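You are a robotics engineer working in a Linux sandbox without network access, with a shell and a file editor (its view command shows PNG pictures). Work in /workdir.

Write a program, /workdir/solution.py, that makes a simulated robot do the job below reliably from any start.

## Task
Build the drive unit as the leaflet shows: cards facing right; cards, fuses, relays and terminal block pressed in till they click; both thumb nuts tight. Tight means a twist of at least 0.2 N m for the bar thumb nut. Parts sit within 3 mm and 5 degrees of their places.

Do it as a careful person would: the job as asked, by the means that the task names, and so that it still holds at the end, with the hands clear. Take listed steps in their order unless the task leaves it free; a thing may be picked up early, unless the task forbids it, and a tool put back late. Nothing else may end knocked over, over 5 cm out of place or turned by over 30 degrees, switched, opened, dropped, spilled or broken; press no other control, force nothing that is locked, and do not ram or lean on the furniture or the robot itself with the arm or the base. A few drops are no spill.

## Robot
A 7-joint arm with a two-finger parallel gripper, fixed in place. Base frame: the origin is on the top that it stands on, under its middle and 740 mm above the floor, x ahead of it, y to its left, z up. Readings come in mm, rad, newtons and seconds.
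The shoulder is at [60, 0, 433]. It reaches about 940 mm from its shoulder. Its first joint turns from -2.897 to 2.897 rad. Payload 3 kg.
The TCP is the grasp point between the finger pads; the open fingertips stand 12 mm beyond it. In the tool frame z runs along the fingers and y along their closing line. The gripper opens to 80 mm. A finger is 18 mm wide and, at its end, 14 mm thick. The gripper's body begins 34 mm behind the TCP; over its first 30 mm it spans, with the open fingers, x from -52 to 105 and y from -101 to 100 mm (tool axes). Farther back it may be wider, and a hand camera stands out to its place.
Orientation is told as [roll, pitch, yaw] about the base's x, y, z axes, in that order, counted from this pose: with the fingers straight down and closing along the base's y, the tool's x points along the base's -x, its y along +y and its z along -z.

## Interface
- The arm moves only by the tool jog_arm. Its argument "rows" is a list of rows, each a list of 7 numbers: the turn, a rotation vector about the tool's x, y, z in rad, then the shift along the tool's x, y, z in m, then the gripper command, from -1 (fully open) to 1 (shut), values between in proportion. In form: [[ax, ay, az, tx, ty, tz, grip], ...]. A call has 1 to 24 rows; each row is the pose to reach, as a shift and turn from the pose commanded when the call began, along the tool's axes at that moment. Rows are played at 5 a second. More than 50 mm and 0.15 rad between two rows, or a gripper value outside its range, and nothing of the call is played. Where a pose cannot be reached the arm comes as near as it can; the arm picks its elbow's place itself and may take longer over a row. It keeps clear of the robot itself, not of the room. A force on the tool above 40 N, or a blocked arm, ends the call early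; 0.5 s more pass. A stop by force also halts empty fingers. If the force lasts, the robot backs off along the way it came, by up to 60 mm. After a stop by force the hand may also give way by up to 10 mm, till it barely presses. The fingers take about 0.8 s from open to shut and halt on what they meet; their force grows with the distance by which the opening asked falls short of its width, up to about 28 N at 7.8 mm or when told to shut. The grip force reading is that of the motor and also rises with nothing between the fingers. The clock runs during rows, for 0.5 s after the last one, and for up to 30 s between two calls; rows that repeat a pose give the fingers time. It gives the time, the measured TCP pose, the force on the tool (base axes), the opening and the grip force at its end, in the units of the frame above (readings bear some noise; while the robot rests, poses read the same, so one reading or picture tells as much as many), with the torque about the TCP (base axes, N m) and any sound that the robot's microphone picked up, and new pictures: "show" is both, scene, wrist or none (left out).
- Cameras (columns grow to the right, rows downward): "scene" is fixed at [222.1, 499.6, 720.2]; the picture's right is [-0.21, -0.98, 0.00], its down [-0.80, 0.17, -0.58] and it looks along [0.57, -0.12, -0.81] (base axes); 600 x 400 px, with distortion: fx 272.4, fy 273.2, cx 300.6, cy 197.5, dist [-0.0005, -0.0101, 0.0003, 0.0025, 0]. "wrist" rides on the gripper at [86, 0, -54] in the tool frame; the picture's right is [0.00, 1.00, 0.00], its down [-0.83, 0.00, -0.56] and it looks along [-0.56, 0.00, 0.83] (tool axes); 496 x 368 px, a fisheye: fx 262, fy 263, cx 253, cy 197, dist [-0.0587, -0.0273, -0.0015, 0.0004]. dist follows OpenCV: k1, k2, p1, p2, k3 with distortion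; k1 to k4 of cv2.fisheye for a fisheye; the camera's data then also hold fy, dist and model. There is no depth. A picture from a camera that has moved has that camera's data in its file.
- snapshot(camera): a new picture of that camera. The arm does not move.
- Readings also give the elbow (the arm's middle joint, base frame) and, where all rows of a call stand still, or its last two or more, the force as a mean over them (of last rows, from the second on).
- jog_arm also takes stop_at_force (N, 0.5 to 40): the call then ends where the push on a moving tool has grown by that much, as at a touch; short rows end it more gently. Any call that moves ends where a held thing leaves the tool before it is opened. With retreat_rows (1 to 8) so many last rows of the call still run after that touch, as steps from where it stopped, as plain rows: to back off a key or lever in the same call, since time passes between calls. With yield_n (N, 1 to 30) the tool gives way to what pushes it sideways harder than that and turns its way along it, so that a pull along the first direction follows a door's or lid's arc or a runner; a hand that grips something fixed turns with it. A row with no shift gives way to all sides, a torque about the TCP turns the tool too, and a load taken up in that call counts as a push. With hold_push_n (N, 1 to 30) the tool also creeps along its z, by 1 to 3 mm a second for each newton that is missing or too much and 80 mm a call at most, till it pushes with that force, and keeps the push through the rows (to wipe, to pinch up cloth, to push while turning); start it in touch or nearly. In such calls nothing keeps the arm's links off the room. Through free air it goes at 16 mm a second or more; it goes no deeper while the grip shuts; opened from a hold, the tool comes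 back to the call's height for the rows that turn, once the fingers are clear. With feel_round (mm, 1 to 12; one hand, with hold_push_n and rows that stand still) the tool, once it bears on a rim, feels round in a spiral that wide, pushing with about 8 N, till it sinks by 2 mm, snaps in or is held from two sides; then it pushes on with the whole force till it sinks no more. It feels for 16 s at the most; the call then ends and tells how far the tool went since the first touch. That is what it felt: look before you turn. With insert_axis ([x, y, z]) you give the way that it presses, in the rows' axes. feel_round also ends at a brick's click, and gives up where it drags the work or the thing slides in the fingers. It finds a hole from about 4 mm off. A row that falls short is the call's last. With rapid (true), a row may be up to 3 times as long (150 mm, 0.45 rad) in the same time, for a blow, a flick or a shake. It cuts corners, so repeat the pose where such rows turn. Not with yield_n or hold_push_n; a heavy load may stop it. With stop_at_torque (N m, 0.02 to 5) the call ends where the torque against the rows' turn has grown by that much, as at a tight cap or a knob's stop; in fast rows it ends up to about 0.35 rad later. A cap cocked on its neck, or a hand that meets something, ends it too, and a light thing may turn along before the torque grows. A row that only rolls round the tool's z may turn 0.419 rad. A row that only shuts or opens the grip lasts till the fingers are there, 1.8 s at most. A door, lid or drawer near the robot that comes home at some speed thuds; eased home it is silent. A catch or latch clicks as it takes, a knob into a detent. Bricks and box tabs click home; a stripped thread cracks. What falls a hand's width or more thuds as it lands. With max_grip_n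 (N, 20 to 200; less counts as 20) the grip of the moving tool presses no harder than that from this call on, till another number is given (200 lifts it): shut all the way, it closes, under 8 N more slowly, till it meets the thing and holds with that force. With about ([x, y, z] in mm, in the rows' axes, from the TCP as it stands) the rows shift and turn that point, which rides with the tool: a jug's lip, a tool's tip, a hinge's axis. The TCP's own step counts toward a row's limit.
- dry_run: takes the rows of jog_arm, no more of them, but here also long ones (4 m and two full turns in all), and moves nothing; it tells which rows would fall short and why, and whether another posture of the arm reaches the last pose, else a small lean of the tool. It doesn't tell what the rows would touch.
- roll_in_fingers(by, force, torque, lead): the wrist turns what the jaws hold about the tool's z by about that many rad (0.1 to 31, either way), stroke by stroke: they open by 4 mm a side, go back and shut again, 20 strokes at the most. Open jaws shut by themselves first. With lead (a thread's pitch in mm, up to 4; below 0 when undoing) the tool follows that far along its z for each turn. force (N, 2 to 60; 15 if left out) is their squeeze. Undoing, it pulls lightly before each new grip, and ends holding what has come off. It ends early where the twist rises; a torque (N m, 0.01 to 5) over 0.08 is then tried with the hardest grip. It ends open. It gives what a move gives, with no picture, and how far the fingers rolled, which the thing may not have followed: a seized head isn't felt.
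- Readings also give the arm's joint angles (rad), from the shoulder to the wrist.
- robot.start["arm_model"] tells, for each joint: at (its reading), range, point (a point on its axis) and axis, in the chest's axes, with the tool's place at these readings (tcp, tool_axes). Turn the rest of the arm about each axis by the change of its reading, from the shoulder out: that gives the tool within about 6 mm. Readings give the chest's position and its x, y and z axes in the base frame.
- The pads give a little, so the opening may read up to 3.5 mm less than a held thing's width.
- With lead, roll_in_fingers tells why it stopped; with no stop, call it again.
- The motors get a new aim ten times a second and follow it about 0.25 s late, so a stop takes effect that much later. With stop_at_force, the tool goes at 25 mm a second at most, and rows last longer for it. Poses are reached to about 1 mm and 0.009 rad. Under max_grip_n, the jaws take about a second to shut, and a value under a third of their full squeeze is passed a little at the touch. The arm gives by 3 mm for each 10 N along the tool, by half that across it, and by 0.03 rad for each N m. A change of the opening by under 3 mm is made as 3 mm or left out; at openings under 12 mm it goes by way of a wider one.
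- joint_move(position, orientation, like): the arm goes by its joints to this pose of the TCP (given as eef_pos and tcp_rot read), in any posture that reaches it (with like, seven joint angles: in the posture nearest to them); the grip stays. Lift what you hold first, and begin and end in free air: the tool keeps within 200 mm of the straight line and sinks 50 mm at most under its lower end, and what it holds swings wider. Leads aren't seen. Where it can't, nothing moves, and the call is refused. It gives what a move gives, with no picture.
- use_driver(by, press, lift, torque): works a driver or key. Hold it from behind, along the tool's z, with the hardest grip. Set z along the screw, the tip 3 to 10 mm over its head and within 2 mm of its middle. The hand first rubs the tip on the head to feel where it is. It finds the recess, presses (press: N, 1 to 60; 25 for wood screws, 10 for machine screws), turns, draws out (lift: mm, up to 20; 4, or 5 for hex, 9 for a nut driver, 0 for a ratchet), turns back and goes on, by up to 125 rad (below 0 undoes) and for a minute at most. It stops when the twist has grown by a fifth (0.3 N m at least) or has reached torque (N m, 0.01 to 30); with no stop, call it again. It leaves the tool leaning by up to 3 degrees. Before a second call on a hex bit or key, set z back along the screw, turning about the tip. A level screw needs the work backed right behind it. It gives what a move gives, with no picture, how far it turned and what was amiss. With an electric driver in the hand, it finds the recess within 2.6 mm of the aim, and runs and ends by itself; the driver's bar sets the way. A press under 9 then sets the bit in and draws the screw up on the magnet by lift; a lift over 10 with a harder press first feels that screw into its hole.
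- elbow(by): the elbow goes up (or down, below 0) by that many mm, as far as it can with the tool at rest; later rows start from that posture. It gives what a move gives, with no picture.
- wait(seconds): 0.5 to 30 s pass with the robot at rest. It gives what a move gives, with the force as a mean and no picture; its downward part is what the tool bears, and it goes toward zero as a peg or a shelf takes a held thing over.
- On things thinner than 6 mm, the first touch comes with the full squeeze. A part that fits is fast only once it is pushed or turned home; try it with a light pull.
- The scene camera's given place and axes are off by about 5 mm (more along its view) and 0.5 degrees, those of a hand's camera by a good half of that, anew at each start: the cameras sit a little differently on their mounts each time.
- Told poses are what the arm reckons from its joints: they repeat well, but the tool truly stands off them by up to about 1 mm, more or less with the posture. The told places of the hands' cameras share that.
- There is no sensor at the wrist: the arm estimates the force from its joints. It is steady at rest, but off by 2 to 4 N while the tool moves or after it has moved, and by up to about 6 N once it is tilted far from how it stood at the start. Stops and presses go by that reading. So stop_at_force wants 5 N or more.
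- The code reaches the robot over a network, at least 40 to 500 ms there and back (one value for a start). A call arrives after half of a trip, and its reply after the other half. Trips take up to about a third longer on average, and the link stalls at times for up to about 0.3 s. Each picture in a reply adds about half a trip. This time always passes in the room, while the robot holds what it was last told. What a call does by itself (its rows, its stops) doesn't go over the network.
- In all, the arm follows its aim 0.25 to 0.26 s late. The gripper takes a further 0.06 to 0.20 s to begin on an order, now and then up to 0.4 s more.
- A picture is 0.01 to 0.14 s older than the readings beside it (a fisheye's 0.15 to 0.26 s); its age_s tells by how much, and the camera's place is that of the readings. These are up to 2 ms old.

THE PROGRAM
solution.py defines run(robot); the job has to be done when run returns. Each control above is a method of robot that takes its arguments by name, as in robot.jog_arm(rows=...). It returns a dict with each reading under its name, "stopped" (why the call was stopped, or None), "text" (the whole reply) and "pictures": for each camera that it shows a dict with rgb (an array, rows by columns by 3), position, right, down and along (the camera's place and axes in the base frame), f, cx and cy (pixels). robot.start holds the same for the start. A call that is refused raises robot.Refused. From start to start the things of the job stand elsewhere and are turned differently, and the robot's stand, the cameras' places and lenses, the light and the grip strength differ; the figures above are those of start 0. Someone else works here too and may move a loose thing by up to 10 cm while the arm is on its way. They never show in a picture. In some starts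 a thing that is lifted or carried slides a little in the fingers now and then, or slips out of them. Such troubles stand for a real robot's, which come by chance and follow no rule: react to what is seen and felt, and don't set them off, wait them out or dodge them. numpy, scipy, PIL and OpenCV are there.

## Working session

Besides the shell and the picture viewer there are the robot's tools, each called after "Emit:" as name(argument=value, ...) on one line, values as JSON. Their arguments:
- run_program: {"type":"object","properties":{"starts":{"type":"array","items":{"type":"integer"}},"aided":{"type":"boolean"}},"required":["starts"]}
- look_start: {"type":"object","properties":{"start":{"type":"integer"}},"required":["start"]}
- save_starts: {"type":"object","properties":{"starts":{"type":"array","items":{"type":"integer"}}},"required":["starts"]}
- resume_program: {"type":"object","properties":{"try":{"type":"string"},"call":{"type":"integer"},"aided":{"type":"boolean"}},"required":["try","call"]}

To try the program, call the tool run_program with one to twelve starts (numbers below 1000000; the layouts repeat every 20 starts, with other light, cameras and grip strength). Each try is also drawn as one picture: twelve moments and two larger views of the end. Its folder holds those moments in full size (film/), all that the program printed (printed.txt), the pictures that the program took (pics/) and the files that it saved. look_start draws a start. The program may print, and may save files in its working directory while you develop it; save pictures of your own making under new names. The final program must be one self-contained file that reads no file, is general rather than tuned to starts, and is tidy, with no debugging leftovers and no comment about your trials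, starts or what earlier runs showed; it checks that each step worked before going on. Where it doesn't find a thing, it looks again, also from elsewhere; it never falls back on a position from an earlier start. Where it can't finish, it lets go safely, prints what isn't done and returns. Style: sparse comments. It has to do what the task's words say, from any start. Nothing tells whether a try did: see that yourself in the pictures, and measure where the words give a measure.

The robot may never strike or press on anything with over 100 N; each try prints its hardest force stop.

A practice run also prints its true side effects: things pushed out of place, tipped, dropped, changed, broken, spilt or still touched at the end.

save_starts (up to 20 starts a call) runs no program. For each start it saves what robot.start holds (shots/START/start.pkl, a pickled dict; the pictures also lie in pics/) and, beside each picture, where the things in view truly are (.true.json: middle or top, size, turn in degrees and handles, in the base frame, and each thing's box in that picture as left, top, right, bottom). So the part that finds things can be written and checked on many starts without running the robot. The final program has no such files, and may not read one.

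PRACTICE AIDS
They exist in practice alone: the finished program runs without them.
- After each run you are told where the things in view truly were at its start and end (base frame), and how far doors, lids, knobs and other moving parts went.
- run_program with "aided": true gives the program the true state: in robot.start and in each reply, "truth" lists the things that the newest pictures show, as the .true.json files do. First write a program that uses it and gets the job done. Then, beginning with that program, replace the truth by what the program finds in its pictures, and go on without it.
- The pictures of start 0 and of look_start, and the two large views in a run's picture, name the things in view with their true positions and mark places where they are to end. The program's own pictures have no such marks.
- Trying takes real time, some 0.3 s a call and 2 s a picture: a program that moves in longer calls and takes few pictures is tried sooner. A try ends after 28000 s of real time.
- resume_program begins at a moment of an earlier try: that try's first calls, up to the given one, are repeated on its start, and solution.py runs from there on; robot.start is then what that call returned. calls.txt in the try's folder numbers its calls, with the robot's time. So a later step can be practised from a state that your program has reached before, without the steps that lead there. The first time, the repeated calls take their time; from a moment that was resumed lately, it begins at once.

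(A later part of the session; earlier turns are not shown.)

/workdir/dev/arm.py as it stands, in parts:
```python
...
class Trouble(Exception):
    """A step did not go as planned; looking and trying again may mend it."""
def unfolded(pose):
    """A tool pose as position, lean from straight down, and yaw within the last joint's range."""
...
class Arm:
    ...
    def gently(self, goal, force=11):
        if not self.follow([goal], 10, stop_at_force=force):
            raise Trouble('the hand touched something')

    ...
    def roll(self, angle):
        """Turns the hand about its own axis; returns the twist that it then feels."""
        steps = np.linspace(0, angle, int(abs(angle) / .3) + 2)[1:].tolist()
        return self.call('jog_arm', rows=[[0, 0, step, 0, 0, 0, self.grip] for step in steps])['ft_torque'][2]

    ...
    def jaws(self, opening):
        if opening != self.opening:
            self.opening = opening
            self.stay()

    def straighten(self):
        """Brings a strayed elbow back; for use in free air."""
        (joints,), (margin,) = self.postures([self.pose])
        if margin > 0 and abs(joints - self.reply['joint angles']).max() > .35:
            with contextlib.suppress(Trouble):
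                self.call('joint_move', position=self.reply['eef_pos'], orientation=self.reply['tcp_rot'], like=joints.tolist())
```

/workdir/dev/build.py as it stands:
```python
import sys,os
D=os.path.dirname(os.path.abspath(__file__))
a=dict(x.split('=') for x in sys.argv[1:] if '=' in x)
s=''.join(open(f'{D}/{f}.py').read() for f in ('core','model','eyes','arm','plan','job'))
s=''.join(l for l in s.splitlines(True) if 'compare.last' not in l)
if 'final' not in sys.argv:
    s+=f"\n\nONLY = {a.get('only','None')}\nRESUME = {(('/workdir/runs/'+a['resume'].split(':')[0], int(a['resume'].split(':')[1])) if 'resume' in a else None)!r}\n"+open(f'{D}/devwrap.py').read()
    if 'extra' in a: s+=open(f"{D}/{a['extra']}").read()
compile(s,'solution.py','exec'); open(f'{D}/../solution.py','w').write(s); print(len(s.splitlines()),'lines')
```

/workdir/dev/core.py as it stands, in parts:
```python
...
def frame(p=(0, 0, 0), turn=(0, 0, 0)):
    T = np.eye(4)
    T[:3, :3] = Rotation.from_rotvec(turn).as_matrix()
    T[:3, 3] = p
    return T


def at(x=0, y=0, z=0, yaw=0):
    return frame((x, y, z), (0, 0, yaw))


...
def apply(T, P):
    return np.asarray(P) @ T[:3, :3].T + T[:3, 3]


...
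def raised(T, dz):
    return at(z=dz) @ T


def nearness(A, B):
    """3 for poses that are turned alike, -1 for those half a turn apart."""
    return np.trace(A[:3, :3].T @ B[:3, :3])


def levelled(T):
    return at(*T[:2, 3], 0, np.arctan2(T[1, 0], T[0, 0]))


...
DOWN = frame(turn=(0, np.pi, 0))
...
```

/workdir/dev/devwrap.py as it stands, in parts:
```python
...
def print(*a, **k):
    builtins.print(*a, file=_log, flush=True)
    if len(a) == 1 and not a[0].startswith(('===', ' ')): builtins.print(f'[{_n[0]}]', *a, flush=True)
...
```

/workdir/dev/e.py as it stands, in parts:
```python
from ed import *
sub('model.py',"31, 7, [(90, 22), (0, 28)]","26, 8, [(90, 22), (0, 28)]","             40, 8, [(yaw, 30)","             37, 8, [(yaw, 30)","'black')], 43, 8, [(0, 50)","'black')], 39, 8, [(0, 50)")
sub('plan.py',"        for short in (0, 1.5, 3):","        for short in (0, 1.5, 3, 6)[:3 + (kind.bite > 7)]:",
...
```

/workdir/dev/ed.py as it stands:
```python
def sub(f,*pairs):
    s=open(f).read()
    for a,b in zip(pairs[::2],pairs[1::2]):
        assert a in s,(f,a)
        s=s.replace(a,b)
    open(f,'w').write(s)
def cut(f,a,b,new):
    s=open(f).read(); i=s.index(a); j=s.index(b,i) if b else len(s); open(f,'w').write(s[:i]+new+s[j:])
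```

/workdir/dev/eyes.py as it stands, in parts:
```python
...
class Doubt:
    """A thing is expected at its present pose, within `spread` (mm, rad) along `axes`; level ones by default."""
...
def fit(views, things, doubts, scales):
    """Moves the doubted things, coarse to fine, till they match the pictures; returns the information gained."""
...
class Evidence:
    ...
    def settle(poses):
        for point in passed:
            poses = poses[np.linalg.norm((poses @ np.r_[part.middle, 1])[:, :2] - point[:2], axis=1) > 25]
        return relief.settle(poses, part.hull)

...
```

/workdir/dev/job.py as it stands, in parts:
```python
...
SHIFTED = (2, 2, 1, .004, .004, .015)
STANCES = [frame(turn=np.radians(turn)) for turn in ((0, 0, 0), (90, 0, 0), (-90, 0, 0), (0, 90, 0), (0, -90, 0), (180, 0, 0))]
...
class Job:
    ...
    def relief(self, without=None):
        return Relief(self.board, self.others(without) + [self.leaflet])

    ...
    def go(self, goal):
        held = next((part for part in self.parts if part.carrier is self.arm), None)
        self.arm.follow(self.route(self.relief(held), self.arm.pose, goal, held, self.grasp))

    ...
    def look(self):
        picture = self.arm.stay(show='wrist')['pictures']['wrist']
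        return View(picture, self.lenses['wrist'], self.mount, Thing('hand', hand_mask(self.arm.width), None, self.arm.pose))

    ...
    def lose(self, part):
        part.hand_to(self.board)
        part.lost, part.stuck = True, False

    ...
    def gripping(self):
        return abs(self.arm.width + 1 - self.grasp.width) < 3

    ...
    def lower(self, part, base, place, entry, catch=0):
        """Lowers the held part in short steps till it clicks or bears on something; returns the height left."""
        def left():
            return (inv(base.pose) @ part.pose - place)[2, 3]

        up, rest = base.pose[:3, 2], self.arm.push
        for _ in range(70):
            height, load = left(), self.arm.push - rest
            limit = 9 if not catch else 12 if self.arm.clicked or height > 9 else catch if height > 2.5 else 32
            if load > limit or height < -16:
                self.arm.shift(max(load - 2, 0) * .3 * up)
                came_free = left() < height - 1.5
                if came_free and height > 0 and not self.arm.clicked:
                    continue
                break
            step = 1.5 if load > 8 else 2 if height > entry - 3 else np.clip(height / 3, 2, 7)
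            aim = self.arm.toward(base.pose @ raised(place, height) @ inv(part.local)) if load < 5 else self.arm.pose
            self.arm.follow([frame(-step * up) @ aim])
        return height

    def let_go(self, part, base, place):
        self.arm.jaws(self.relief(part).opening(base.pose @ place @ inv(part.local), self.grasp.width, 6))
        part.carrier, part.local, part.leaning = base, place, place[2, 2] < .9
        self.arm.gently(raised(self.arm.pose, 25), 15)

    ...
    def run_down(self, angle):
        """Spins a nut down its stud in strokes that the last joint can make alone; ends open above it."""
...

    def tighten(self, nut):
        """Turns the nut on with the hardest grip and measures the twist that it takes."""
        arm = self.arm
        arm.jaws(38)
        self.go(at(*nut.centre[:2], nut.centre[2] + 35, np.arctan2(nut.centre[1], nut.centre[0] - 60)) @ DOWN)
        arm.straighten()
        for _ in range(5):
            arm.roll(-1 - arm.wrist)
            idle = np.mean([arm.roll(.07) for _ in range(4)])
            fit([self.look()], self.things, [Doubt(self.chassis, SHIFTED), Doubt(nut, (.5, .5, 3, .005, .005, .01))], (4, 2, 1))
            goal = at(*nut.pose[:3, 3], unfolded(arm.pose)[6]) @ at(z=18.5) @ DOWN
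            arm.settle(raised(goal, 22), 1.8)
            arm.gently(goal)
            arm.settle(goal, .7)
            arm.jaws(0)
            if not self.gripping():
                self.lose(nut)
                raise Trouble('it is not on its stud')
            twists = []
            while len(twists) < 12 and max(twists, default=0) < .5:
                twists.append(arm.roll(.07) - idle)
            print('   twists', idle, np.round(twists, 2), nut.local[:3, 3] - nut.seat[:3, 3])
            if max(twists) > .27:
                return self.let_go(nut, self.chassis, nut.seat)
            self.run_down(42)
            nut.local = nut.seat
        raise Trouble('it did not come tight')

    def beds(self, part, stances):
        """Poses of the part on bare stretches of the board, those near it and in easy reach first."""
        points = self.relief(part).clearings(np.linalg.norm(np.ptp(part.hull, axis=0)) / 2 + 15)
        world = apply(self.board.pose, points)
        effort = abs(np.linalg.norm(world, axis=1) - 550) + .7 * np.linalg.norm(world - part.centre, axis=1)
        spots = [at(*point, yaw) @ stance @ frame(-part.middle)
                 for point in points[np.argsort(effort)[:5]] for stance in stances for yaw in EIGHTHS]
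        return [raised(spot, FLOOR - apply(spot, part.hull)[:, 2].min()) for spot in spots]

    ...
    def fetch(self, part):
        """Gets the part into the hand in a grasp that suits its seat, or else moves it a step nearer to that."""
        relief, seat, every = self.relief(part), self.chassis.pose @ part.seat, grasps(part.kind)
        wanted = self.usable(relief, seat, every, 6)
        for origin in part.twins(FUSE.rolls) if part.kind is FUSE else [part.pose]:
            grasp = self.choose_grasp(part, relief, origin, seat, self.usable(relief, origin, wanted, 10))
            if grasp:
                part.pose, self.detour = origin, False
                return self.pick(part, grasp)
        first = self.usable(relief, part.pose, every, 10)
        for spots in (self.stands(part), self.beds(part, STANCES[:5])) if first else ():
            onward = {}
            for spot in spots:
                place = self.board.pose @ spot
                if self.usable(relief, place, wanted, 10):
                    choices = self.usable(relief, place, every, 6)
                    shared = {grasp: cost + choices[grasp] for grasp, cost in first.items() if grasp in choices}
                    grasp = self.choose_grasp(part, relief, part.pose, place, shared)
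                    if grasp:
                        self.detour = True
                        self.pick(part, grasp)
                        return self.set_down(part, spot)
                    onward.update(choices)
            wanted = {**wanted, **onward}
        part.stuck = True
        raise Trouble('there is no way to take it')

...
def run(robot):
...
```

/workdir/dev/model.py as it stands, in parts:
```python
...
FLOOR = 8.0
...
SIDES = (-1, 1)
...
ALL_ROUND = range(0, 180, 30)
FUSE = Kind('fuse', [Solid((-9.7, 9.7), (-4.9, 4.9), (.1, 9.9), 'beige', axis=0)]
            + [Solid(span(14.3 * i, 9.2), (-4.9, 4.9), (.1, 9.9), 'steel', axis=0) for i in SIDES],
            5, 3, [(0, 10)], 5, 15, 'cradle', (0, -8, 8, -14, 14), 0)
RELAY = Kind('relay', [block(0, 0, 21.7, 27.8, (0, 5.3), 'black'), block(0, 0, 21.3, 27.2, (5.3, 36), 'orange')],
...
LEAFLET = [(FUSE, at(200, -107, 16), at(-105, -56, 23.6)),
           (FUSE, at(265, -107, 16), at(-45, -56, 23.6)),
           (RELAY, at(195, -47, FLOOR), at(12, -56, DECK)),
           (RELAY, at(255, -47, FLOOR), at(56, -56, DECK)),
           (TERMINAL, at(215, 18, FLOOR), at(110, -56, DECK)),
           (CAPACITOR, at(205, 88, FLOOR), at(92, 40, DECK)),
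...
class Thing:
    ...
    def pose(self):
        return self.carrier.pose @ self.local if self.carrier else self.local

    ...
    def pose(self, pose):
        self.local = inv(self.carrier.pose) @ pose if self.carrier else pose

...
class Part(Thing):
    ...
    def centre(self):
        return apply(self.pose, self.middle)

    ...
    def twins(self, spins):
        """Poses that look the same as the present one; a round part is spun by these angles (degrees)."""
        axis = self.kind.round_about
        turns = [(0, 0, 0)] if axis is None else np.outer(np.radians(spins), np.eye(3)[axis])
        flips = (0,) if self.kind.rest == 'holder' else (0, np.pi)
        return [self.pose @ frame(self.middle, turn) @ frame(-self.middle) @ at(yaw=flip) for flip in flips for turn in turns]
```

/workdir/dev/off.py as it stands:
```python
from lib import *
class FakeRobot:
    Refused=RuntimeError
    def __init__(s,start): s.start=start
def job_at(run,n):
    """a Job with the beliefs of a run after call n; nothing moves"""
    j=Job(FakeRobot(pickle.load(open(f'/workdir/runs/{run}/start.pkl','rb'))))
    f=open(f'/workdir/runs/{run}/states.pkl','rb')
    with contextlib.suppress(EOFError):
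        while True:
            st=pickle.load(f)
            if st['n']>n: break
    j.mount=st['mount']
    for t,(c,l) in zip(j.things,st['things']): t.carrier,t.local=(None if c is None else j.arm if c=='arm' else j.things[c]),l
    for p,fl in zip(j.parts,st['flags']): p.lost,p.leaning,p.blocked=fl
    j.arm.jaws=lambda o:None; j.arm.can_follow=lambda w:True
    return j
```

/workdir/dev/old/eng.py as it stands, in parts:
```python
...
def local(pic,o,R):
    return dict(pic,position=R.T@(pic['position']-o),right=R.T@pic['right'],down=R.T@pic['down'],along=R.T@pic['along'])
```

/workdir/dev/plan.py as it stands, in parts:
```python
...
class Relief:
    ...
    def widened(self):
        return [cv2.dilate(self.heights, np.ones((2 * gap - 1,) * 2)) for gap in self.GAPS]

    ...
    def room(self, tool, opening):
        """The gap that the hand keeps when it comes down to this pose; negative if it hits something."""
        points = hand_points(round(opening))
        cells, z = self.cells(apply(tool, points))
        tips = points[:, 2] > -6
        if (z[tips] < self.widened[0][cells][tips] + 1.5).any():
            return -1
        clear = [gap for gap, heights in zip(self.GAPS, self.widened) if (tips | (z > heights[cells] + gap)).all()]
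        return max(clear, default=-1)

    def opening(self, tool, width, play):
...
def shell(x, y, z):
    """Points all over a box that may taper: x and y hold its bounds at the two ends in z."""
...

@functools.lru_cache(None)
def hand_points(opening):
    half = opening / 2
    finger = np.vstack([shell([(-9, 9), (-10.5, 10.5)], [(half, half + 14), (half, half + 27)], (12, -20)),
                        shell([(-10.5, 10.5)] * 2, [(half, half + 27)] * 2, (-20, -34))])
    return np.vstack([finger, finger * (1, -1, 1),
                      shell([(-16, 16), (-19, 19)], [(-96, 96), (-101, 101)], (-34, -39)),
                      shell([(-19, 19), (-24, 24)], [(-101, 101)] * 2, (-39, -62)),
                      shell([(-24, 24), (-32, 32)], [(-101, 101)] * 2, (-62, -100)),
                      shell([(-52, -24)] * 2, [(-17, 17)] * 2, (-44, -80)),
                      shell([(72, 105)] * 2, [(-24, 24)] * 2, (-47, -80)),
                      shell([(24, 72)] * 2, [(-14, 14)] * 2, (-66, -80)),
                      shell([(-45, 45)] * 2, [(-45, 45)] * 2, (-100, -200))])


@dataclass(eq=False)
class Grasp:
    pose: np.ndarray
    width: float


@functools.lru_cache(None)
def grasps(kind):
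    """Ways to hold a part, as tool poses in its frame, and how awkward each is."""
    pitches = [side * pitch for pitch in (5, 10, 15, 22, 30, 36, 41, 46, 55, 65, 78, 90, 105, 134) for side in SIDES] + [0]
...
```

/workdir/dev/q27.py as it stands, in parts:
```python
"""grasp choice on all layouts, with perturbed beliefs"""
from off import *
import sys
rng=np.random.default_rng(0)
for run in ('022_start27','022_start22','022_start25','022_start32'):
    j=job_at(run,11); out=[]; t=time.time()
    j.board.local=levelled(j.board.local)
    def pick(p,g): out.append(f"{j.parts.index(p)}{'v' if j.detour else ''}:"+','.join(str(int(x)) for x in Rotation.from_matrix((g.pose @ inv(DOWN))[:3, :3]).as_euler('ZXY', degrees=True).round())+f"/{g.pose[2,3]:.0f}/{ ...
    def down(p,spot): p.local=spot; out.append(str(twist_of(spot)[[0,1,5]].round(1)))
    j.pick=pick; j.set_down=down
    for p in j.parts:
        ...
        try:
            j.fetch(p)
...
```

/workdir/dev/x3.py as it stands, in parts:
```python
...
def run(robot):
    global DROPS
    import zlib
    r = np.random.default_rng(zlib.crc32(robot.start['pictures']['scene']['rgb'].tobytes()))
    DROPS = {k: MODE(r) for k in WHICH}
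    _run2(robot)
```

```bash
cd /workdir/dev; export OMP_NUM_THREADS=1 OPENBLAS_NUM_THREADS=1; python3 - <<'E'
from ed import *
cut('job.py',"    def tighten(self, nut):","    def beds(",'''    def tighten(self, nut):
        """Runs the nut down, then turns it on with the hardest grip and measures the twist that it takes."""
        arm = self.arm
        arm.jaws(38)
        self.go(at(*nut.centre[:2], nut.centre[2] + 35, np.arctan2(nut.centre[1], nut.centre[0] - 60)) @ DOWN)
        arm.straighten()
        for _ in range(5):
            arm.roll(-1 - arm.wrist)
            idle = np.mean([arm.roll(.07) for _ in range(4)])
            fit([self.look()], self.things, [Doubt(self.chassis, SHIFTED), Doubt(nut, (.5, .5, 3, .005, .005, .01))], (4, 2, 1))
            goal = at(*nut.pose[:3, 3], unfolded(arm.pose)[6]) @ at(z=18.5) @ DOWN
            arm.settle(raised(goal, 22), 1.8)
            arm.gently(goal)
            arm.settle(goal, .7)
            arm.jaws(0)
            if not self.gripping():
                self.lose(nut)
                raise Trouble('it is not on its stud')
            gap, twists = (nut.local - nut.seat)[2, 3], [0]
            while gap < 2 and len(twists) <= 12 and max(twists) < .5:
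                twists.append(arm.roll(.07) - idle)
            print('   twists', idle, np.round(twists, 2), nut.local[:3, 3] - nut.seat[:3, 3])
            if max(twists) > .27:
                return self.let_go(nut, self.chassis, nut.seat)
            self.run_down(12 + 2 * np.pi * max(gap, 0))
            nut.local = nut.seat
        raise Trouble('it did not come tight')

''')
sub('job.py',"for origin in part.twins(FUSE.rolls) if part.kind is FUSE else [part.pose]:","for origin in part.twins(FUSE.rolls if part.kind is FUSE else ALL_ROUND):")
E
cat > q44.py <<'E'
"""feasibility of plans for fallen parts"""
from off import *
import sys
from multiprocessing import Pool
def one(a):
    k,s,seed=a; rng=np.random.default_rng(seed*1000+k*10+s)
    j=job_at(('022_start27','022_start22','022_start25','022_start27','022_start32')[seed%5],11); j.board.local=levelled(j.board.local)
    for p in j.parts[:k]: p.carrier,p.local=j.chassis,p.seat
    p=j.parts[k]; rel=j.relief(p)
    j.arm.reply=dict(j.arm.reply); hover=j.chassis.pose@at(0,-20,190)@DOWN
    for _ in range(3000):
        f=rng.random()*.8; c=p.home[:3,3]*(1-f)+p.seat[:3,3]*f+np.r_[rng.normal(size=2)*20,0]
        L=at(*c[:2],0,rng.uniform(-np.pi,np.pi))@STANCES[s]@frame(-p.middle); L=raised(L,FLOOR-apply(L,p.hull)[:,2].min())
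        pts=np.vstack([shell([(so.lo[0],so.hi[0])]*2,[(so.lo[1],so.hi[1])]*2,(so.lo[2],so.hi[2])) for so in p.solids])
        cells,z=rel.cells(apply(j.board.pose@L,pts)); h=rel.heights[cells]
        if np.ptp(h)<2 and h.max()<20: L=raised(L,h.max()-FLOOR); break
    else: return k,s,seed,'-',None,0
    p.local=L; p.pose=max(p.twins(range(360)),key=lambda pose:nearness(pose,j.board.pose@p.home)-10*abs(pose[2,1])); n=[0]
    def pick(p,g): n[0]+=1
    def down(p,spot): p.local=spot
    j.pick,j.set_down=pick,down; t=time.time(); r='X'
    try:
        for _ in range(4):
            j.fetch(p)
            if not j.detour: r=str(n[0]); break
    except Trouble:
        ev=grasps(p.kind); rel=j.relief(p)
        r='R' if not any((p.pose@g.pose)[2,2]<-.5 and rel.room(p.pose@g.pose,g.width+4)>0 for g in ev) else 'X'
    return k,s,seed,r,L,time.time()-t
N=int(sys.argv[1]); cases=eval(sys.argv[2]) if len(sys.argv)>2 else [(0,0),(2,1),(2,3),(2,5),(4,1),(4,3),(4,5),(5,1),(5,5),(6,1),(6,3),(6,5),(14,1),(14,5),(13,0),(13,1),(9,3),(9,4),(12,3),(12,4)]
with Pool(2) as P:
    for k,s in cases:
        R=P.map(one,[(k,s,i) for i in range(N)]); print(LEAFLET[k][0].name,k,'stance',s,''.join(r[3] for r in R),f'{max(r[5] for r in R):.0f}s',flush=True)
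E
timeout 570 python3 q44.py 6 "[(0,0),(14,1),(14,5),(2,1),(2,3),(2,5)]"
```

```text
fuse 0 stance 0 RRR121 7s
thumb nut 14 stance 1 RR2222 73s
thumb nut 14 stance 5 RRRRRR 1s
relay 2 stance 1 2RR322 124s
relay 2 stance 3 R3R333 82s
```

```bash
cd /workdir/dev; export OMP_NUM_THREADS=1 OPENBLAS_NUM_THREADS=1; python3 - <<'E'
import cProfile,pstats,sys
sys.argv=['x','0','[]']
exec(open('q44.py').read().split("N=int")[0])
cProfile.run('print(one((2,3,1))[3])','/tmp/p.out'); pstats.Stats('/tmp/p.out').sort_stats('cumtime').print_stats(14)
E
```

```text
3
Sat Dec 26 04:16:05 2026    /tmp/p.out

         14021013 function calls (14019461 primitive calls) in 87.183 seconds

   Ordered by: cumulative time
   List reduced from 265 to 14 due to restriction <14>

   ncalls  tottime  percall  cumtime  percall filename:lineno(function)
        1    0.000    0.000   87.183   87.183 {built-in method builtins.exec}
        1    0.000    0.000   87.182   87.182 <string>:1(<module>)
        1    0.004    0.004   87.182   87.182 <string>:5(one)
        3    0.002    0.001   87.153   29.051 job.py:417(fetch)
      100    0.661    0.007   84.599    0.846 job.py:190(usable)
    74936   39.219    0.001   67.319    0.001 plan.py:28(room)
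   154740   20.680    0.000   20.720    0.000 core.py:35(apply)
    75059    1.995    0.000   16.090    0.000 plan.py:24(cells)
       84    2.210    0.026   15.932    0.190 arm.py:91(postures)
    59843    0.938    0.000    6.365    0.000 arm.py:9(unfolded)
     2520    4.350    0.002    5.391    0.002 arm.py:78(forward)
   458970    2.426    0.000    2.426    0.000 {method 'reduce' of 'numpy.ufunc' objects}
```

```bash
cd /workdir/dev; export OMP_NUM_THREADS=1 OPENBLAS_NUM_THREADS=1; python3 - <<'E'
from ed import *
cut('plan.py',"@functools.lru_cache(None)\ndef grasps(kind):",None,'''@functools.lru_cache(None)
def grasps(kind):
    """Ways to hold a part, as tool poses in its frame, and how awkward each is."""
    holds = [(at(z=kind.grip, yaw=np.radians(yaw)), width, rank * (len(kind.jaws) == 2))
             for rank, (yaw, width) in enumerate(kind.jaws)]
    if kind.rest == 'floor':  # by foot and top, for one that has fallen over
        height = round(max(solid.hi[2] for solid in kind.solids))
        holds += [(frame((0, 0, height / 2), (side * np.pi / 2, 0, 0)), height, 0) for side in SIDES]
    pitches = [side * pitch for pitch in (5, 10, 15, 22, 30, 36, 41, 46, 55, 65, 78, 90, 105, 134) for side in SIDES] + [0]
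    shorts = (0, 1.5, 3, 6)[:3 + (kind.bite > 7)]
    asides = (0,) if kind.round_about == 2 else (0, 7, -7)
    found = {}
    for (hold, width, rank), back, pitch, roll in itertools.product(holds, (0, 180), pitches, kind.rolls):
        turn = Rotation.from_euler('ZXY', (back, roll, pitch), degrees=True).as_rotvec()
        for short, aside in itertools.product(shorts, asides):
            pose = hold @ frame(turn=turn) @ DOWN @ at(x=aside, z=kind.bite - short - 12)
            points = apply(pose, hand_points(width + 6))
            underfoot = apply(pose, hand_points(width))[:, 2].min() < .8
            points = points[abs(points).max(1) < 110]
            if not any(((points > solid.lo - 2) & (points < solid.hi + 2)).all(1).any()
                       for solid in kind.solids if solid.axis is None):
                found[Grasp(pose, width)] = (abs(pitch) + abs(roll)) / 12 + short + 1.5 * abs(aside) + rank + 8 * underfoot
    return found
''')
sub('model.py',"5, 3, [(0, 10)], 5, 15,","5, 3, [(0, 10), (90, 38)], 5, 15,")
sub('plan.py',"""        if (z[tips] < self.widened[0][cells][tips] + 1.5).any():
            return -1
        clear = [gap for gap, heights in zip(self.GAPS, self.widened) if (tips | (z > heights[cells] + gap)).all()]
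        return max(clear, default=-1)
""","""        if (z <= self.widened[0][cells] + 1 + tips / 2).any():
            return -1
        return next(gap for gap, heights in zip(self.GAPS[::-1], self.widened[::-1]) if (tips | (z > heights[cells] + gap)).all())
""")
E
python3 q27.py | cut -c1-420; (python3 q44.py 6 > q44.log 2>&1 &)
```

```text
022_start27 0:0,8,0/17/10/6 1:0,8,-10/17/10/6 2:90,0,0/30/10/6 3:90,0,0/36/10/6 4:0,0,0/24/10/6 5:30,0,0/41/10/6 6:180,0,0/43/10/6 7:0,0,36/74/10/6 8:0,0,36/74/10/6 9:0,0,30/74/10/6 10:0,0,22/75/10/6 11:0,0,10/75/10/6 12:0,0,10/75/10/6 13:0,0,0/14/10/6 14:0,0,-15/16/10/6 15:0,0,-15/16/10/6 45
022_start22 0:0,8,0/15/10/6 1:0,8,0/15/10/6 2:90,0,0/30/10/6 3:90,0,0/36/10/6 4:0,0,0/24/10/6 5:60,0,0/41/10/6 6:180,0,0/43/10/6 7:0,0,36/74/10/6 8:0,0,36/74/10/6 9:0,0,30/74/10/6 10:0,0,22/75/10/6 11:0,0,10/75/10/6 12:0,0,22/75/10/6 13:0,0,0/14/10/6 14:150,0,15/16/10/6 15:0,0,-10/16/10/6 21
022_start25 0:0,8,0/17/10/6 1:0,8,-10/17/10/6 2:90,0,0/30/10/6 3:90,0,0/36/10/6 4:0,0,0/24/10/6 5:60,0,0/41/10/6 6:180,0,0/43/10/6 7:0,0,30/74/10/6 8:0,0,30/74/10/6 9:0,0,5/75/10/6 10:0,0,15/75/10/6 11:0,0,10/75/10/6 12:0,0,10/75/10/6 13:0,0,0/14/10/6 14:150,0,15/16/10/6 15:0,0,-10/16/10/6 19
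022_start32 0:0,8,0/17/10/6 1:0,8,-10/17/10/6 2:90,0,0/30/10/6 3:90,0,0/36/10/6 4:0,0,0/24/10/6 5:30,0,0/41/10/6 6:180,0,0/43/10/6 7:0,0,30/74/10/6 8:0,0,30/74/10/6 9:0,0,30/74/10/6 10:0,0,15/75/10/6 11:0,0,10/75/10/6 12:0,0,5/75/10/6 13:0,2,0/15/10/6 14:-30,0,-15/16/10/6 15:0,0,-15/16/10/6 18
```

```bash
cd /workdir/dev; export OMP_NUM_THREADS=1 OPENBLAS_NUM_THREADS=1; python3 - <<'E'
from ed import *
sub('job.py',"catch if height > 2.5 else 32","catch if height > 2.5 else 28")
s=open('x3.py').read().replace("DROPS = {k: MODE(r) for k in WHICH}","DROPS = {int(k): r.uniform(.05, .6) for k in r.choice(16, 8, replace=False)}")
open('x6.py','w').write(s)
E
python3 build.py extra=x6.py; cat q44.log
```

```text
1659 lines
```

Emit:
run_program(starts=[60,62,65,67,72,74], aided=true)

```text
start 60: the program ran to its end; ended at 2555 s after 1095 calls; force stops 0; side effects: drive card5 on the floor; drive fuse0 on the floor; picture: runs/026_start60/film.png
truly, at the start (base frame, mm): smoothing capacitor middle [571.0, 434.0, 32.0], turned 45.0 degrees; cooling fan middle [624.0, 487.0, 33.0], turned 45.0 degrees; card clamp bar middle [576.0, 139.0, 20.0], turned 45.0 degrees; cartridge fuse middle [705.0, 292.0, 21.0], turned 45.0 degrees; cartridge fuse middle [751.0, 338.0, 21.0], turned 45.0 degrees; brake relay middle [659.0, 331.0, 26.0], turned 45.0 degrees; brake relay middle [701.0, 373.0, 26.0], turned 45.0 degrees; terminal block middle [627.0, 391.0, 20.0], turned 45.0 degrees; processor card middle [225.0, 45.0, 44.0], turned 45.0 degrees; axis driver card middle [264.0, 84.0, 44.0], turned 45.0 degrees; axis driver card middle [301.0, 121.0, 44.0], turned 45.0 degrees; axis driver card middle [308.0, -34.0, 44.0], turned 45.0 degrees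; axis driver card middle [345.0, 3.0, 44.0], turned 45.0 degrees; axis driver card middle [382.0, 40.0, 44.0], turned 45.0 degrees; bar thumb nut middle [744.0, 416.0, 16.0], turned 45.0 degrees; bar thumb nut middle [698.0, 462.0, 16.0], turned 45.0 degrees
truly, at the end (base frame, mm): smoothing capacitor middle [525.0, 320.0, 43.0], turned -117.0 degrees; cooling fan middle [559.0, 340.0, 44.0], turned 45.0 degrees; card clamp bar middle [448.0, 213.0, 96.0], turned 45.0 degrees; cartridge fuse middle [496.0, 156.0, 28.0], turned 45.0 degrees; brake relay middle [536.0, 195.0, 37.0], turned 45.0 degrees; brake relay middle [567.0, 227.0, 37.0], turned 45.0 degrees; terminal block middle [606.0, 265.0, 31.0], turned 45.0 degrees; processor card middle [401.0, 165.0, 55.0], turned 45.0 degrees; axis driver card middle [423.0, 186.0, 55.0], turned 45.0 degrees; axis driver card middle [461.0, 225.0, 56.0], turned 45.0 degrees; axis driver card middle [441.0, 205.0, 55.0], turned 45.0 degrees; axis driver card middle [480.0, 244.0, 55.0], turned 45.0 degrees; bar thumb nut middle [543.0, 282.0, 27.0], turned -93.0 degrees; bar thumb nut middle [517.0, 280.0, 108.0], turned 18.0 degrees; drive unit chassis middle [488.0, 227.0, 60.0], turned 45.0 degrees; drive kit board middle [497.0, 218.0, 12.0], turned 45.0 degrees
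[23] DROP 0 fuse at row 1 of 15
[23] fuse: it slipped out of the fingers
[71] fuse: it was not found
[112] fuse: it is not where it was
[165] fuse: it was not found
[168] FAILED 0
[209] DROP 2 relay at row 3 of 11
[209] relay: it slipped out of the fingers
[287] DROP 4 terminal block at row 0 of 9
[287] terminal block: it slipped out of the fingers
[343] DROP 5 capacitor at row 4 of 9
[343] capacitor: it slipped out of the fingers
[529] DROP 9 axis card at row 1 of 15
[529] axis card: it slipped out of the fingers
[545] axis card: it is not where it was
[667] DROP 12 axis card at row 7 of 14
[667] axis card: it slipped out of the fingers
[699] axis card: it was not found
[736] axis card: it was not found
[740] FAILED 12
[785] fuse: it was not found
[834] fuse: it was not found
[838] FAILED 0
[874] axis card: it was not found
[905] axis card: it was not found
[909] FAILED 12
[952] DROP 14 thumb nut at row 13 of 23
[952] thumb nut: it slipped out of the fingers
[964] thumb nut: there is no way to take it
[975] thumb nut: there is no way to take it
[978] FAILED 14
[989] DROP 15 thumb nut at row 4 of 16
[989] thumb nut: it slipped out of the fingers
[1080] thumb nut: there is no way to take it
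[1091] thumb nut: there is no way to take it
[1095] FAILED 14
[1095] The drive unit is built.
[1095] END real 4329s cpu 853s

start 62: the program ran to its end; ended at 2074 s after 875 calls; force stops 0; side effects: none; picture: runs/026_start62/film.png
truly, at the start (base frame, mm): smoothing capacitor middle [535.0, 469.0, 32.0], turned 45.0 degrees; cooling fan middle [588.0, 522.0, 33.0], turned 45.0 degrees; card clamp bar middle [540.0, 174.0, 20.0], turned 45.0 degrees; cartridge fuse middle [670.0, 327.0, 21.0], turned 45.0 degrees; cartridge fuse middle [716.0, 373.0, 21.0], turned 45.0 degrees; brake relay middle [624.0, 366.0, 26.0], turned 45.0 degrees; brake relay middle [666.0, 409.0, 26.0], turned 45.0 degrees; terminal block middle [592.0, 426.0, 20.0], turned 45.0 degrees; processor card middle [189.0, 81.0, 44.0], turned 45.0 degrees; axis driver card middle [229.0, 120.0, 44.0], turned 45.0 degrees; axis driver card middle [265.0, 156.0, 44.0], turned 45.0 degrees; axis driver card middle [273.0, 2.0, 44.0], turned 45.0 degrees; axis driver card middle [310.0, 38.0, 44.0], turned 45.0 degrees; axis driver card middle [347.0, 75.0, 44.0], turned 45.0 degrees; bar thumb nut middle [709.0, 451.0, 16.0], turned 45.0 degrees; bar thumb nut middle [663.0, 497.0, 16.0], turned 45.0 degrees
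truly, at the end (base frame, mm): smoothing capacitor middle [488.0, 355.0, 43.0], turned 44.0 degrees; cooling fan middle [523.0, 375.0, 44.0], turned 45.0 degrees; card clamp bar middle [413.0, 248.0, 96.0], turned 45.0 degrees; cartridge fuse middle [418.0, 148.0, 28.0], turned 45.0 degrees; cartridge fuse middle [461.0, 191.0, 28.0], turned 45.0 degrees; brake relay middle [500.0, 231.0, 37.0], turned 45.0 degrees; brake relay middle [517.0, 283.0, 35.0], turned 134.0 degrees; terminal block middle [569.0, 300.0, 31.0], turned 45.0 degrees; processor card middle [365.0, 200.0, 55.0], turned 45.0 degrees; axis driver card middle [296.0, 180.0, 19.0], turned 45.0 degrees; axis driver card middle [308.0, 351.0, 9.0], turned 37.0 degrees; axis driver card middle [332.0, 135.0, 21.0], turned 92.0 degrees; axis driver card middle [410.0, 78.0, 19.0], turned 69.0 degrees; axis driver card middle [463.0, 298.0, 55.0], turned 45.0 degrees; bar thumb nut middle [346.0, 180.0, 108.0], turned 20.0 degrees; bar thumb nut middle [480.0, 315.0, 108.0], turned 20.0 degrees
[22] DROP 0 fuse at row 5 of 15
[22] fuse: it slipped out of the fingers
[146] relay: it is not where it was
[167] DROP 3 relay at row 4 of 9
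[167] relay: it slipped out of the fingers
[179] relay: there is no way to take it
[190] relay: there is no way to take it
[193] FAILED 3
[300] DROP 7 processor card at row 1 of 13
[300] processor card: it slipped out of the fingers
[358] DROP 8 axis card at row 6 of 12
[358] axis card: it slipped out of the fingers
[370] axis card: there is no way to take it
[381] axis card: there is no way to take it
[385] FAILED 8
[396] DROP 9 axis card at row 8 of 15
[396] axis card: it slipped out of the fingers
[408] axis card: there is no way to take it
[419] axis card: there is no way to take it
[423] FAILED 9
[434] DROP 10 axis card at row 5 of 12
[434] axis card: it slipped out of the fingers
[446] axis card: there is no way to take it
[457] axis card: there is no way to take it
[461] FAILED 10
[472] DROP 11 axis card at row 6 of 15
[472] axis card: it slipped out of the fingers
[484] axis card: there is no way to take it
[495] axis card: there is no way to take it
[499] FAILED 11
[544] relay: there is no way to take it
[555] relay: there is no way to take it
[558] FAILED 3
[567] axis card: there is no way to take it
[578] axis card: there is no way to take it
[582] FAILED 8
[591] axis card: there is no way to take it
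[602] axis card: there is no way to take it
[606] FAILED 9
[615] axis card: there is no way to take it
[626] axis card: there is no way to take it
[630] FAILED 10
[639] axis card: there is no way to take it
[650] axis card: there is no way to take it
[654] FAILED 11
[699] DROP 14 thumb nut at row 4 of 23
[699] thumb nut: it slipped out of the fingers
[875] The drive unit is built.
[875] END real 3798s cpu 735s

start 65: the program ran to its end; ended at 2864 s after 1173 calls; force stops 0; side effects: none; picture: runs/026_start65/film.png
truly, at the start (base frame, mm): smoothing capacitor middle [710.0, -97.0, 32.0], turned 0.0 degrees; cooling fan middle [785.0, -97.0, 33.0], turned 0.0 degrees; card clamp bar middle [505.0, -309.0, 20.0], turned 0.0 degrees; cartridge fuse middle [705.0, -292.0, 21.0], turned 0.0 degrees; cartridge fuse middle [770.0, -292.0, 21.0], turned 0.0 degrees; brake relay middle [700.0, -232.0, 26.0], turned 0.0 degrees; brake relay middle [760.0, -232.0, 26.0], turned 0.0 degrees; terminal block middle [720.0, -167.0, 20.0], turned 0.0 degrees; processor card middle [191.0, -127.0, 44.0], turned 0.0 degrees; axis driver card middle [246.0, -127.0, 44.0], turned 0.0 degrees; axis driver card middle [298.0, -127.0, 44.0], turned 0.0 degrees; axis driver card middle [194.0, -242.0, 44.0], turned 0.0 degrees; axis driver card middle [246.0, -242.0, 44.0], turned 0.0 degrees; axis driver card middle [298.0, -242.0, 44.0], turned 0.0 degrees; bar thumb nut middle [820.0, -232.0, 16.0], turned 0.0 degrees; bar thumb nut middle [820.0, -167.0, 16.0], turned 0.0 degrees
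truly, at the end (base frame, mm): smoothing capacitor middle [597.0, -146.0, 43.0], turned -1.0 degrees; cooling fan middle [635.0, -156.0, 44.0], turned 0.0 degrees; card clamp bar middle [505.0, -310.0, 20.0], turned 0.0 degrees; cartridge fuse middle [401.0, -242.0, 28.0], turned 0.0 degrees; cartridge fuse middle [770.0, -293.0, 21.0], turned 0.0 degrees; brake relay middle [723.0, -262.0, 26.0], turned 3.0 degrees; brake relay middle [561.0, -242.0, 37.0], turned 0.0 degrees; terminal block middle [615.0, -242.0, 31.0], turned 0.0 degrees; processor card middle [299.0, -173.0, 19.0], turned 102.0 degrees; axis driver card middle [430.0, -168.0, 55.0], turned 0.0 degrees; axis driver card middle [484.0, -168.0, 55.0], turned 0.0 degrees; axis driver card middle [457.0, -168.0, 55.0], turned 0.0 degrees; axis driver card middle [498.0, -255.0, 35.0], turned -57.0 degrees; axis driver card middle [538.0, -168.0, 55.0], turned 0.0 degrees; bar thumb nut middle [372.0, -168.0, 108.0], turned 0.0 degrees; bar thumb nut middle [563.0, -168.0, 108.0], turned -4.0 degrees
[25] DROP 0 fuse at row 3 of 15
[25] fuse: it slipped out of the fingers
[88] fuse: it was not found
[137] fuse: it is not where it was
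[148] fuse: there is no way to take it
[159] fuse: there is no way to take it
[162] FAILED 1
[166] relay: it is not where it was
[193] relay: it was not found
[220] relay: it was not found
[223] FAILED 2
[266] DROP 4 terminal block at row 1 of 9
[266] terminal block: it slipped out of the fingers
[358] DROP 6 fan at row 3 of 11
[358] fan: it slipped out of the fingers
[417] DROP 7 processor card at row 7 of 13
[417] processor card: it slipped out of the fingers
[429] processor card: there is no way to take it
[440] processor card: there is no way to take it
[444] FAILED 7
[490] DROP 9 axis card at row 3 of 15
[490] axis card: it slipped out of the fingers
[597] axis card: it is not where it was
[627] axis card: there is no way to take it
[638] axis card: there is no way to take it
[642] FAILED 11
[652] DROP 12 axis card at row 0 of 14
[652] axis card: it slipped out of the fingers
[744] fuse: there is no way to take it
[801] fuse: it was not found
[805] FAILED 1
[814] relay: there is no way to take it
[857] relay: it was not found
[860] FAILED 2
[869] processor card: there is no way to take it
[880] processor card: there is no way to take it
[884] FAILED 7
[893] axis card: there is no way to take it
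[904] axis card: there is no way to take it
[907] FAILED 11
[907] clamp bar: there is no way to take it
[940] clamp bar: it was not found
[943] FAILED 13
[955] clamp bar: there is no way to take it
[969] clamp bar: there is no way to take it
[972] FAILED 13
[1067] DROP 15 thumb nut at row 2 of 16
[1067] thumb nut: it slipped out of the fingers
[1079] thumb nut: there is no way to take it
[1173] The drive unit is built.
[1173] END real 4515s cpu 1075s

start 67: the program ran to its end; ended at 2199 s after 1003 calls; force stops 0; side effects: none; picture: runs/026_start67/film.png
truly, at the start (base frame, mm): smoothing capacitor middle [571.0, 434.0, 32.0], turned 45.0 degrees; cooling fan middle [624.0, 487.0, 33.0], turned 45.0 degrees; card clamp bar middle [576.0, 139.0, 20.0], turned 45.0 degrees; cartridge fuse middle [705.0, 292.0, 21.0], turned 45.0 degrees; cartridge fuse middle [751.0, 338.0, 21.0], turned 45.0 degrees; brake relay middle [659.0, 331.0, 26.0], turned 45.0 degrees; brake relay middle [701.0, 373.0, 26.0], turned 45.0 degrees; terminal block middle [627.0, 391.0, 20.0], turned 45.0 degrees; processor card middle [225.0, 45.0, 44.0], turned 45.0 degrees; axis driver card middle [264.0, 84.0, 44.0], turned 45.0 degrees; axis driver card middle [301.0, 121.0, 44.0], turned 45.0 degrees; axis driver card middle [308.0, -34.0, 44.0], turned 45.0 degrees; axis driver card middle [345.0, 3.0, 44.0], turned 45.0 degrees; axis driver card middle [382.0, 40.0, 44.0], turned 45.0 degrees; bar thumb nut middle [744.0, 416.0, 16.0], turned 45.0 degrees; bar thumb nut middle [698.0, 462.0, 16.0], turned 45.0 degrees
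truly, at the end (base frame, mm): smoothing capacitor middle [518.0, 315.0, 43.0], turned 43.0 degrees; cooling fan middle [552.0, 335.0, 44.0], turned 45.0 degrees; card clamp bar middle [441.0, 208.0, 96.0], turned 45.0 degrees; cartridge fuse middle [446.0, 108.0, 28.0], turned 45.0 degrees; cartridge fuse middle [489.0, 151.0, 28.0], turned 45.0 degrees; brake relay middle [529.0, 190.0, 37.0], turned 45.0 degrees; brake relay middle [560.0, 221.0, 37.0], turned 45.0 degrees; terminal block middle [598.0, 259.0, 31.0], turned 45.0 degrees; processor card middle [393.0, 160.0, 55.0], turned 45.0 degrees; axis driver card middle [415.0, 182.0, 55.0], turned 45.0 degrees; axis driver card middle [453.0, 220.0, 55.0], turned 45.0 degrees; axis driver card middle [434.0, 201.0, 55.0], turned 45.0 degrees; axis driver card middle [402.0, 104.0, 39.0], turned 58.0 degrees; axis driver card middle [491.0, 258.0, 55.0], turned 45.0 degrees; bar thumb nut middle [570.0, 288.0, 27.0], turned 45.0 degrees; bar thumb nut middle [509.0, 275.0, 108.0], turned 18.0 degrees
[18] fuse: the hand touched something
[50] fuse: it is not where it was
[69] fuse: the hand touched something
[94] fuse: it is not where it was
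[147] DROP 1 fuse at row 9 of 16
[147] fuse: it slipped out of the fingers
[286] DROP 4 terminal block at row 1 of 9
[286] terminal block: it slipped out of the fingers
[340] DROP 5 capacitor at row 4 of 9
[340] capacitor: it slipped out of the fingers
[469] DROP 8 axis card at row 1 of 12
[469] axis card: it slipped out of the fingers
[567] DROP 10 axis card at row 0 of 12
[567] axis card: it slipped out of the fingers
[583] axis card: it is not where it was
[637] DROP 11 axis card at row 7 of 15
[637] axis card: it slipped out of the fingers
[679] axis card: it was not found
[690] axis card: there is no way to take it
[694] FAILED 11
[738] axis card: there is no way to take it
[749] axis card: there is no way to take it
[753] FAILED 11
[805] DROP 14 thumb nut at row 10 of 23
[805] thumb nut: it slipped out of the fingers
[826] thumb nut: there is no way to take it
[863] thumb nut: it was not found
[866] FAILED 14
[878] DROP 15 thumb nut at row 1 of 16
[878] thumb nut: it slipped out of the fingers
[979] thumb nut: there is no way to take it
[999] thumb nut: there is no way to take it
[1003] FAILED 14
[1003] The drive unit is built.
[1003] END real 3729s cpu 608s

start 72: the program ran to its end; ended at 29 s after 8 calls; force stops 0; side effects: none; picture: runs/026_start72/film.png
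truly, at the start (base frame, mm): smoothing capacitor middle [606.0, 398.0, 32.0], turned 45.0 degrees; cooling fan middle [659.0, 451.0, 33.0], turned 45.0 degrees; card clamp bar middle [611.0, 103.0, 20.0], turned 45.0 degrees; cartridge fuse middle [740.0, 257.0, 21.0], turned 45.0 degrees; cartridge fuse middle [786.0, 303.0, 21.0], turned 45.0 degrees; brake relay middle [694.0, 296.0, 26.0], turned 45.0 degrees; brake relay middle [737.0, 338.0, 26.0], turned 45.0 degrees; terminal block middle [662.0, 356.0, 20.0], turned 45.0 degrees; processor card middle [260.0, 10.0, 44.0], turned 45.0 degrees; axis driver card middle [299.0, 49.0, 44.0], turned 45.0 degrees; axis driver card middle [336.0, 86.0, 44.0], turned 45.0 degrees; axis driver card middle [344.0, -69.0, 44.0], turned 45.0 degrees; axis driver card middle [381.0, -32.0, 44.0], turned 45.0 degrees; axis driver card middle [417.0, 5.0, 44.0], turned 45.0 degrees; bar thumb nut middle [779.0, 381.0, 16.0], turned 45.0 degrees; bar thumb nut middle [733.0, 427.0, 16.0], turned 45.0 degrees
truly, at the end (base frame, mm): smoothing capacitor middle [606.0, 398.0, 32.0], turned 45.0 degrees; cooling fan middle [659.0, 451.0, 33.0], turned 45.0 degrees; card clamp bar middle [611.0, 103.0, 20.0], turned 45.0 degrees; cartridge fuse middle [740.0, 257.0, 21.0], turned 45.0 degrees; cartridge fuse middle [786.0, 303.0, 21.0], turned 45.0 degrees; brake relay middle [694.0, 296.0, 26.0], turned 45.0 degrees; brake relay middle [737.0, 338.0, 26.0], turned 45.0 degrees; terminal block middle [662.0, 356.0, 20.0], turned 45.0 degrees; processor card middle [260.0, 10.0, 44.0], turned 45.0 degrees; axis driver card middle [299.0, 49.0, 44.0], turned 45.0 degrees; axis driver card middle [336.0, 86.0, 44.0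], turned 45.0 degrees; axis driver card middle [344.0, -69.0, 44.0], turned 45.0 degrees; axis driver card middle [381.0, -32.0, 44.0], turned 45.0 degrees; axis driver card middle [417.0, 5.0, 44.0], turned 45.0 degrees; bar thumb nut middle [779.0, 381.0, 16.0], turned 45.0 degrees; bar thumb nut middle [733.0, 427.0, 16.0], turned 45.0 degrees
[8] Stopped, as a pose was out of reach. Not fitted: fuse, fuse, relay, relay, terminal block, capacitor, fan, processor card, axis card, axis card, axis card, axis card, axis card, clamp bar, thumb nut, thumb nut.
[8] END real 69s cpu 14s

start 74: the program ran to its end; ended at 1784 s after 900 calls; force stops 0; side effects: none; picture: runs/026_start74/film.png
truly, at the start (base frame, mm): smoothing capacitor middle [710.0, -97.0, 32.0], turned 0.0 degrees; cooling fan middle [785.0, -97.0, 33.0], turned 0.0 degrees; card clamp bar middle [505.0, -309.0, 20.0], turned 0.0 degrees; cartridge fuse middle [705.0, -292.0, 21.0], turned 0.0 degrees; cartridge fuse middle [770.0, -292.0, 21.0], turned 0.0 degrees; brake relay middle [700.0, -232.0, 26.0], turned 0.0 degrees; brake relay middle [760.0, -232.0, 26.0], turned 0.0 degrees; terminal block middle [720.0, -167.0, 20.0], turned 0.0 degrees; processor card middle [191.0, -127.0, 44.0], turned 0.0 degrees; axis driver card middle [246.0, -127.0, 44.0], turned 0.0 degrees; axis driver card middle [298.0, -127.0, 44.0], turned 0.0 degrees; axis driver card middle [194.0, -242.0, 44.0], turned 0.0 degrees; axis driver card middle [246.0, -242.0, 44.0], turned 0.0 degrees; axis driver card middle [298.0, -242.0, 44.0], turned 0.0 degrees; bar thumb nut middle [820.0, -232.0, 16.0], turned 0.0 degrees; bar thumb nut middle [820.0, -167.0, 16.0], turned 0.0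 degrees
truly, at the end (base frame, mm): smoothing capacitor middle [597.0, -145.0, 43.0], turned -49.0 degrees; cooling fan middle [635.0, -155.0, 44.0], turned 0.0 degrees; card clamp bar middle [468.0, -166.0, 96.0], turned 0.0 degrees; cartridge fuse middle [401.0, -241.0, 28.0], turned 0.0 degrees; cartridge fuse middle [461.0, -241.0, 28.0], turned 0.0 degrees; brake relay middle [624.0, -284.0, 26.0], turned -23.0 degrees; brake relay middle [561.0, -241.0, 37.0], turned 0.0 degrees; terminal block middle [615.0, -241.0, 31.0], turned 0.0 degrees; processor card middle [400.0, -167.0, 55.0], turned 0.0 degrees; axis driver card middle [430.0, -167.0, 55.0], turned 0.0 degrees; axis driver card middle [484.0, -167.0, 55.0], turned 0.0 degrees; axis driver card middle [457.0, -167.0, 55.0], turned 0.0 degrees; axis driver card middle [511.0, -167.0, 55.0], turned 0.0 degrees; axis driver card middle [538.0, -167.0, 55.0], turned 0.0 degrees; bar thumb nut middle [372.0, -167.0, 108.0], turned -24.0 degrees; bar thumb nut middle [563.0, -167.0, 108.0], turned -22.0 degrees
[80] DROP 2 relay at row 5 of 11
[80] relay: it slipped out of the fingers
[92] relay: there is no way to take it
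[103] relay: there is no way to take it
[106] FAILED 2
[118] DROP 3 relay at row 2 of 12
[118] relay: it slipped out of the fingers
[201] DROP 5 capacitor at row 5 of 9
[201] capacitor: it slipped out of the fingers
[265] capacitor: it is not where it was
[323] DROP 6 fan at row 5 of 10
[323] fan: it slipped out of the fingers
[455] DROP 9 axis card at row 1 of 15
[455] axis card: it slipped out of the fingers
[584] DROP 12 axis card at row 2 of 15
[584] axis card: it slipped out of the fingers
[652] relay: there is no way to take it
[663] relay: there is no way to take it
[666] FAILED 2
[708] DROP 14 thumb nut at row 4 of 23
[708] thumb nut: it slipped out of the fingers
[814] DROP 15 thumb nut at row 5 of 16
[814] thumb nut: it slipped out of the fingers
[900] The drive unit is built.
[900] END real 3986s cpu 818s
```

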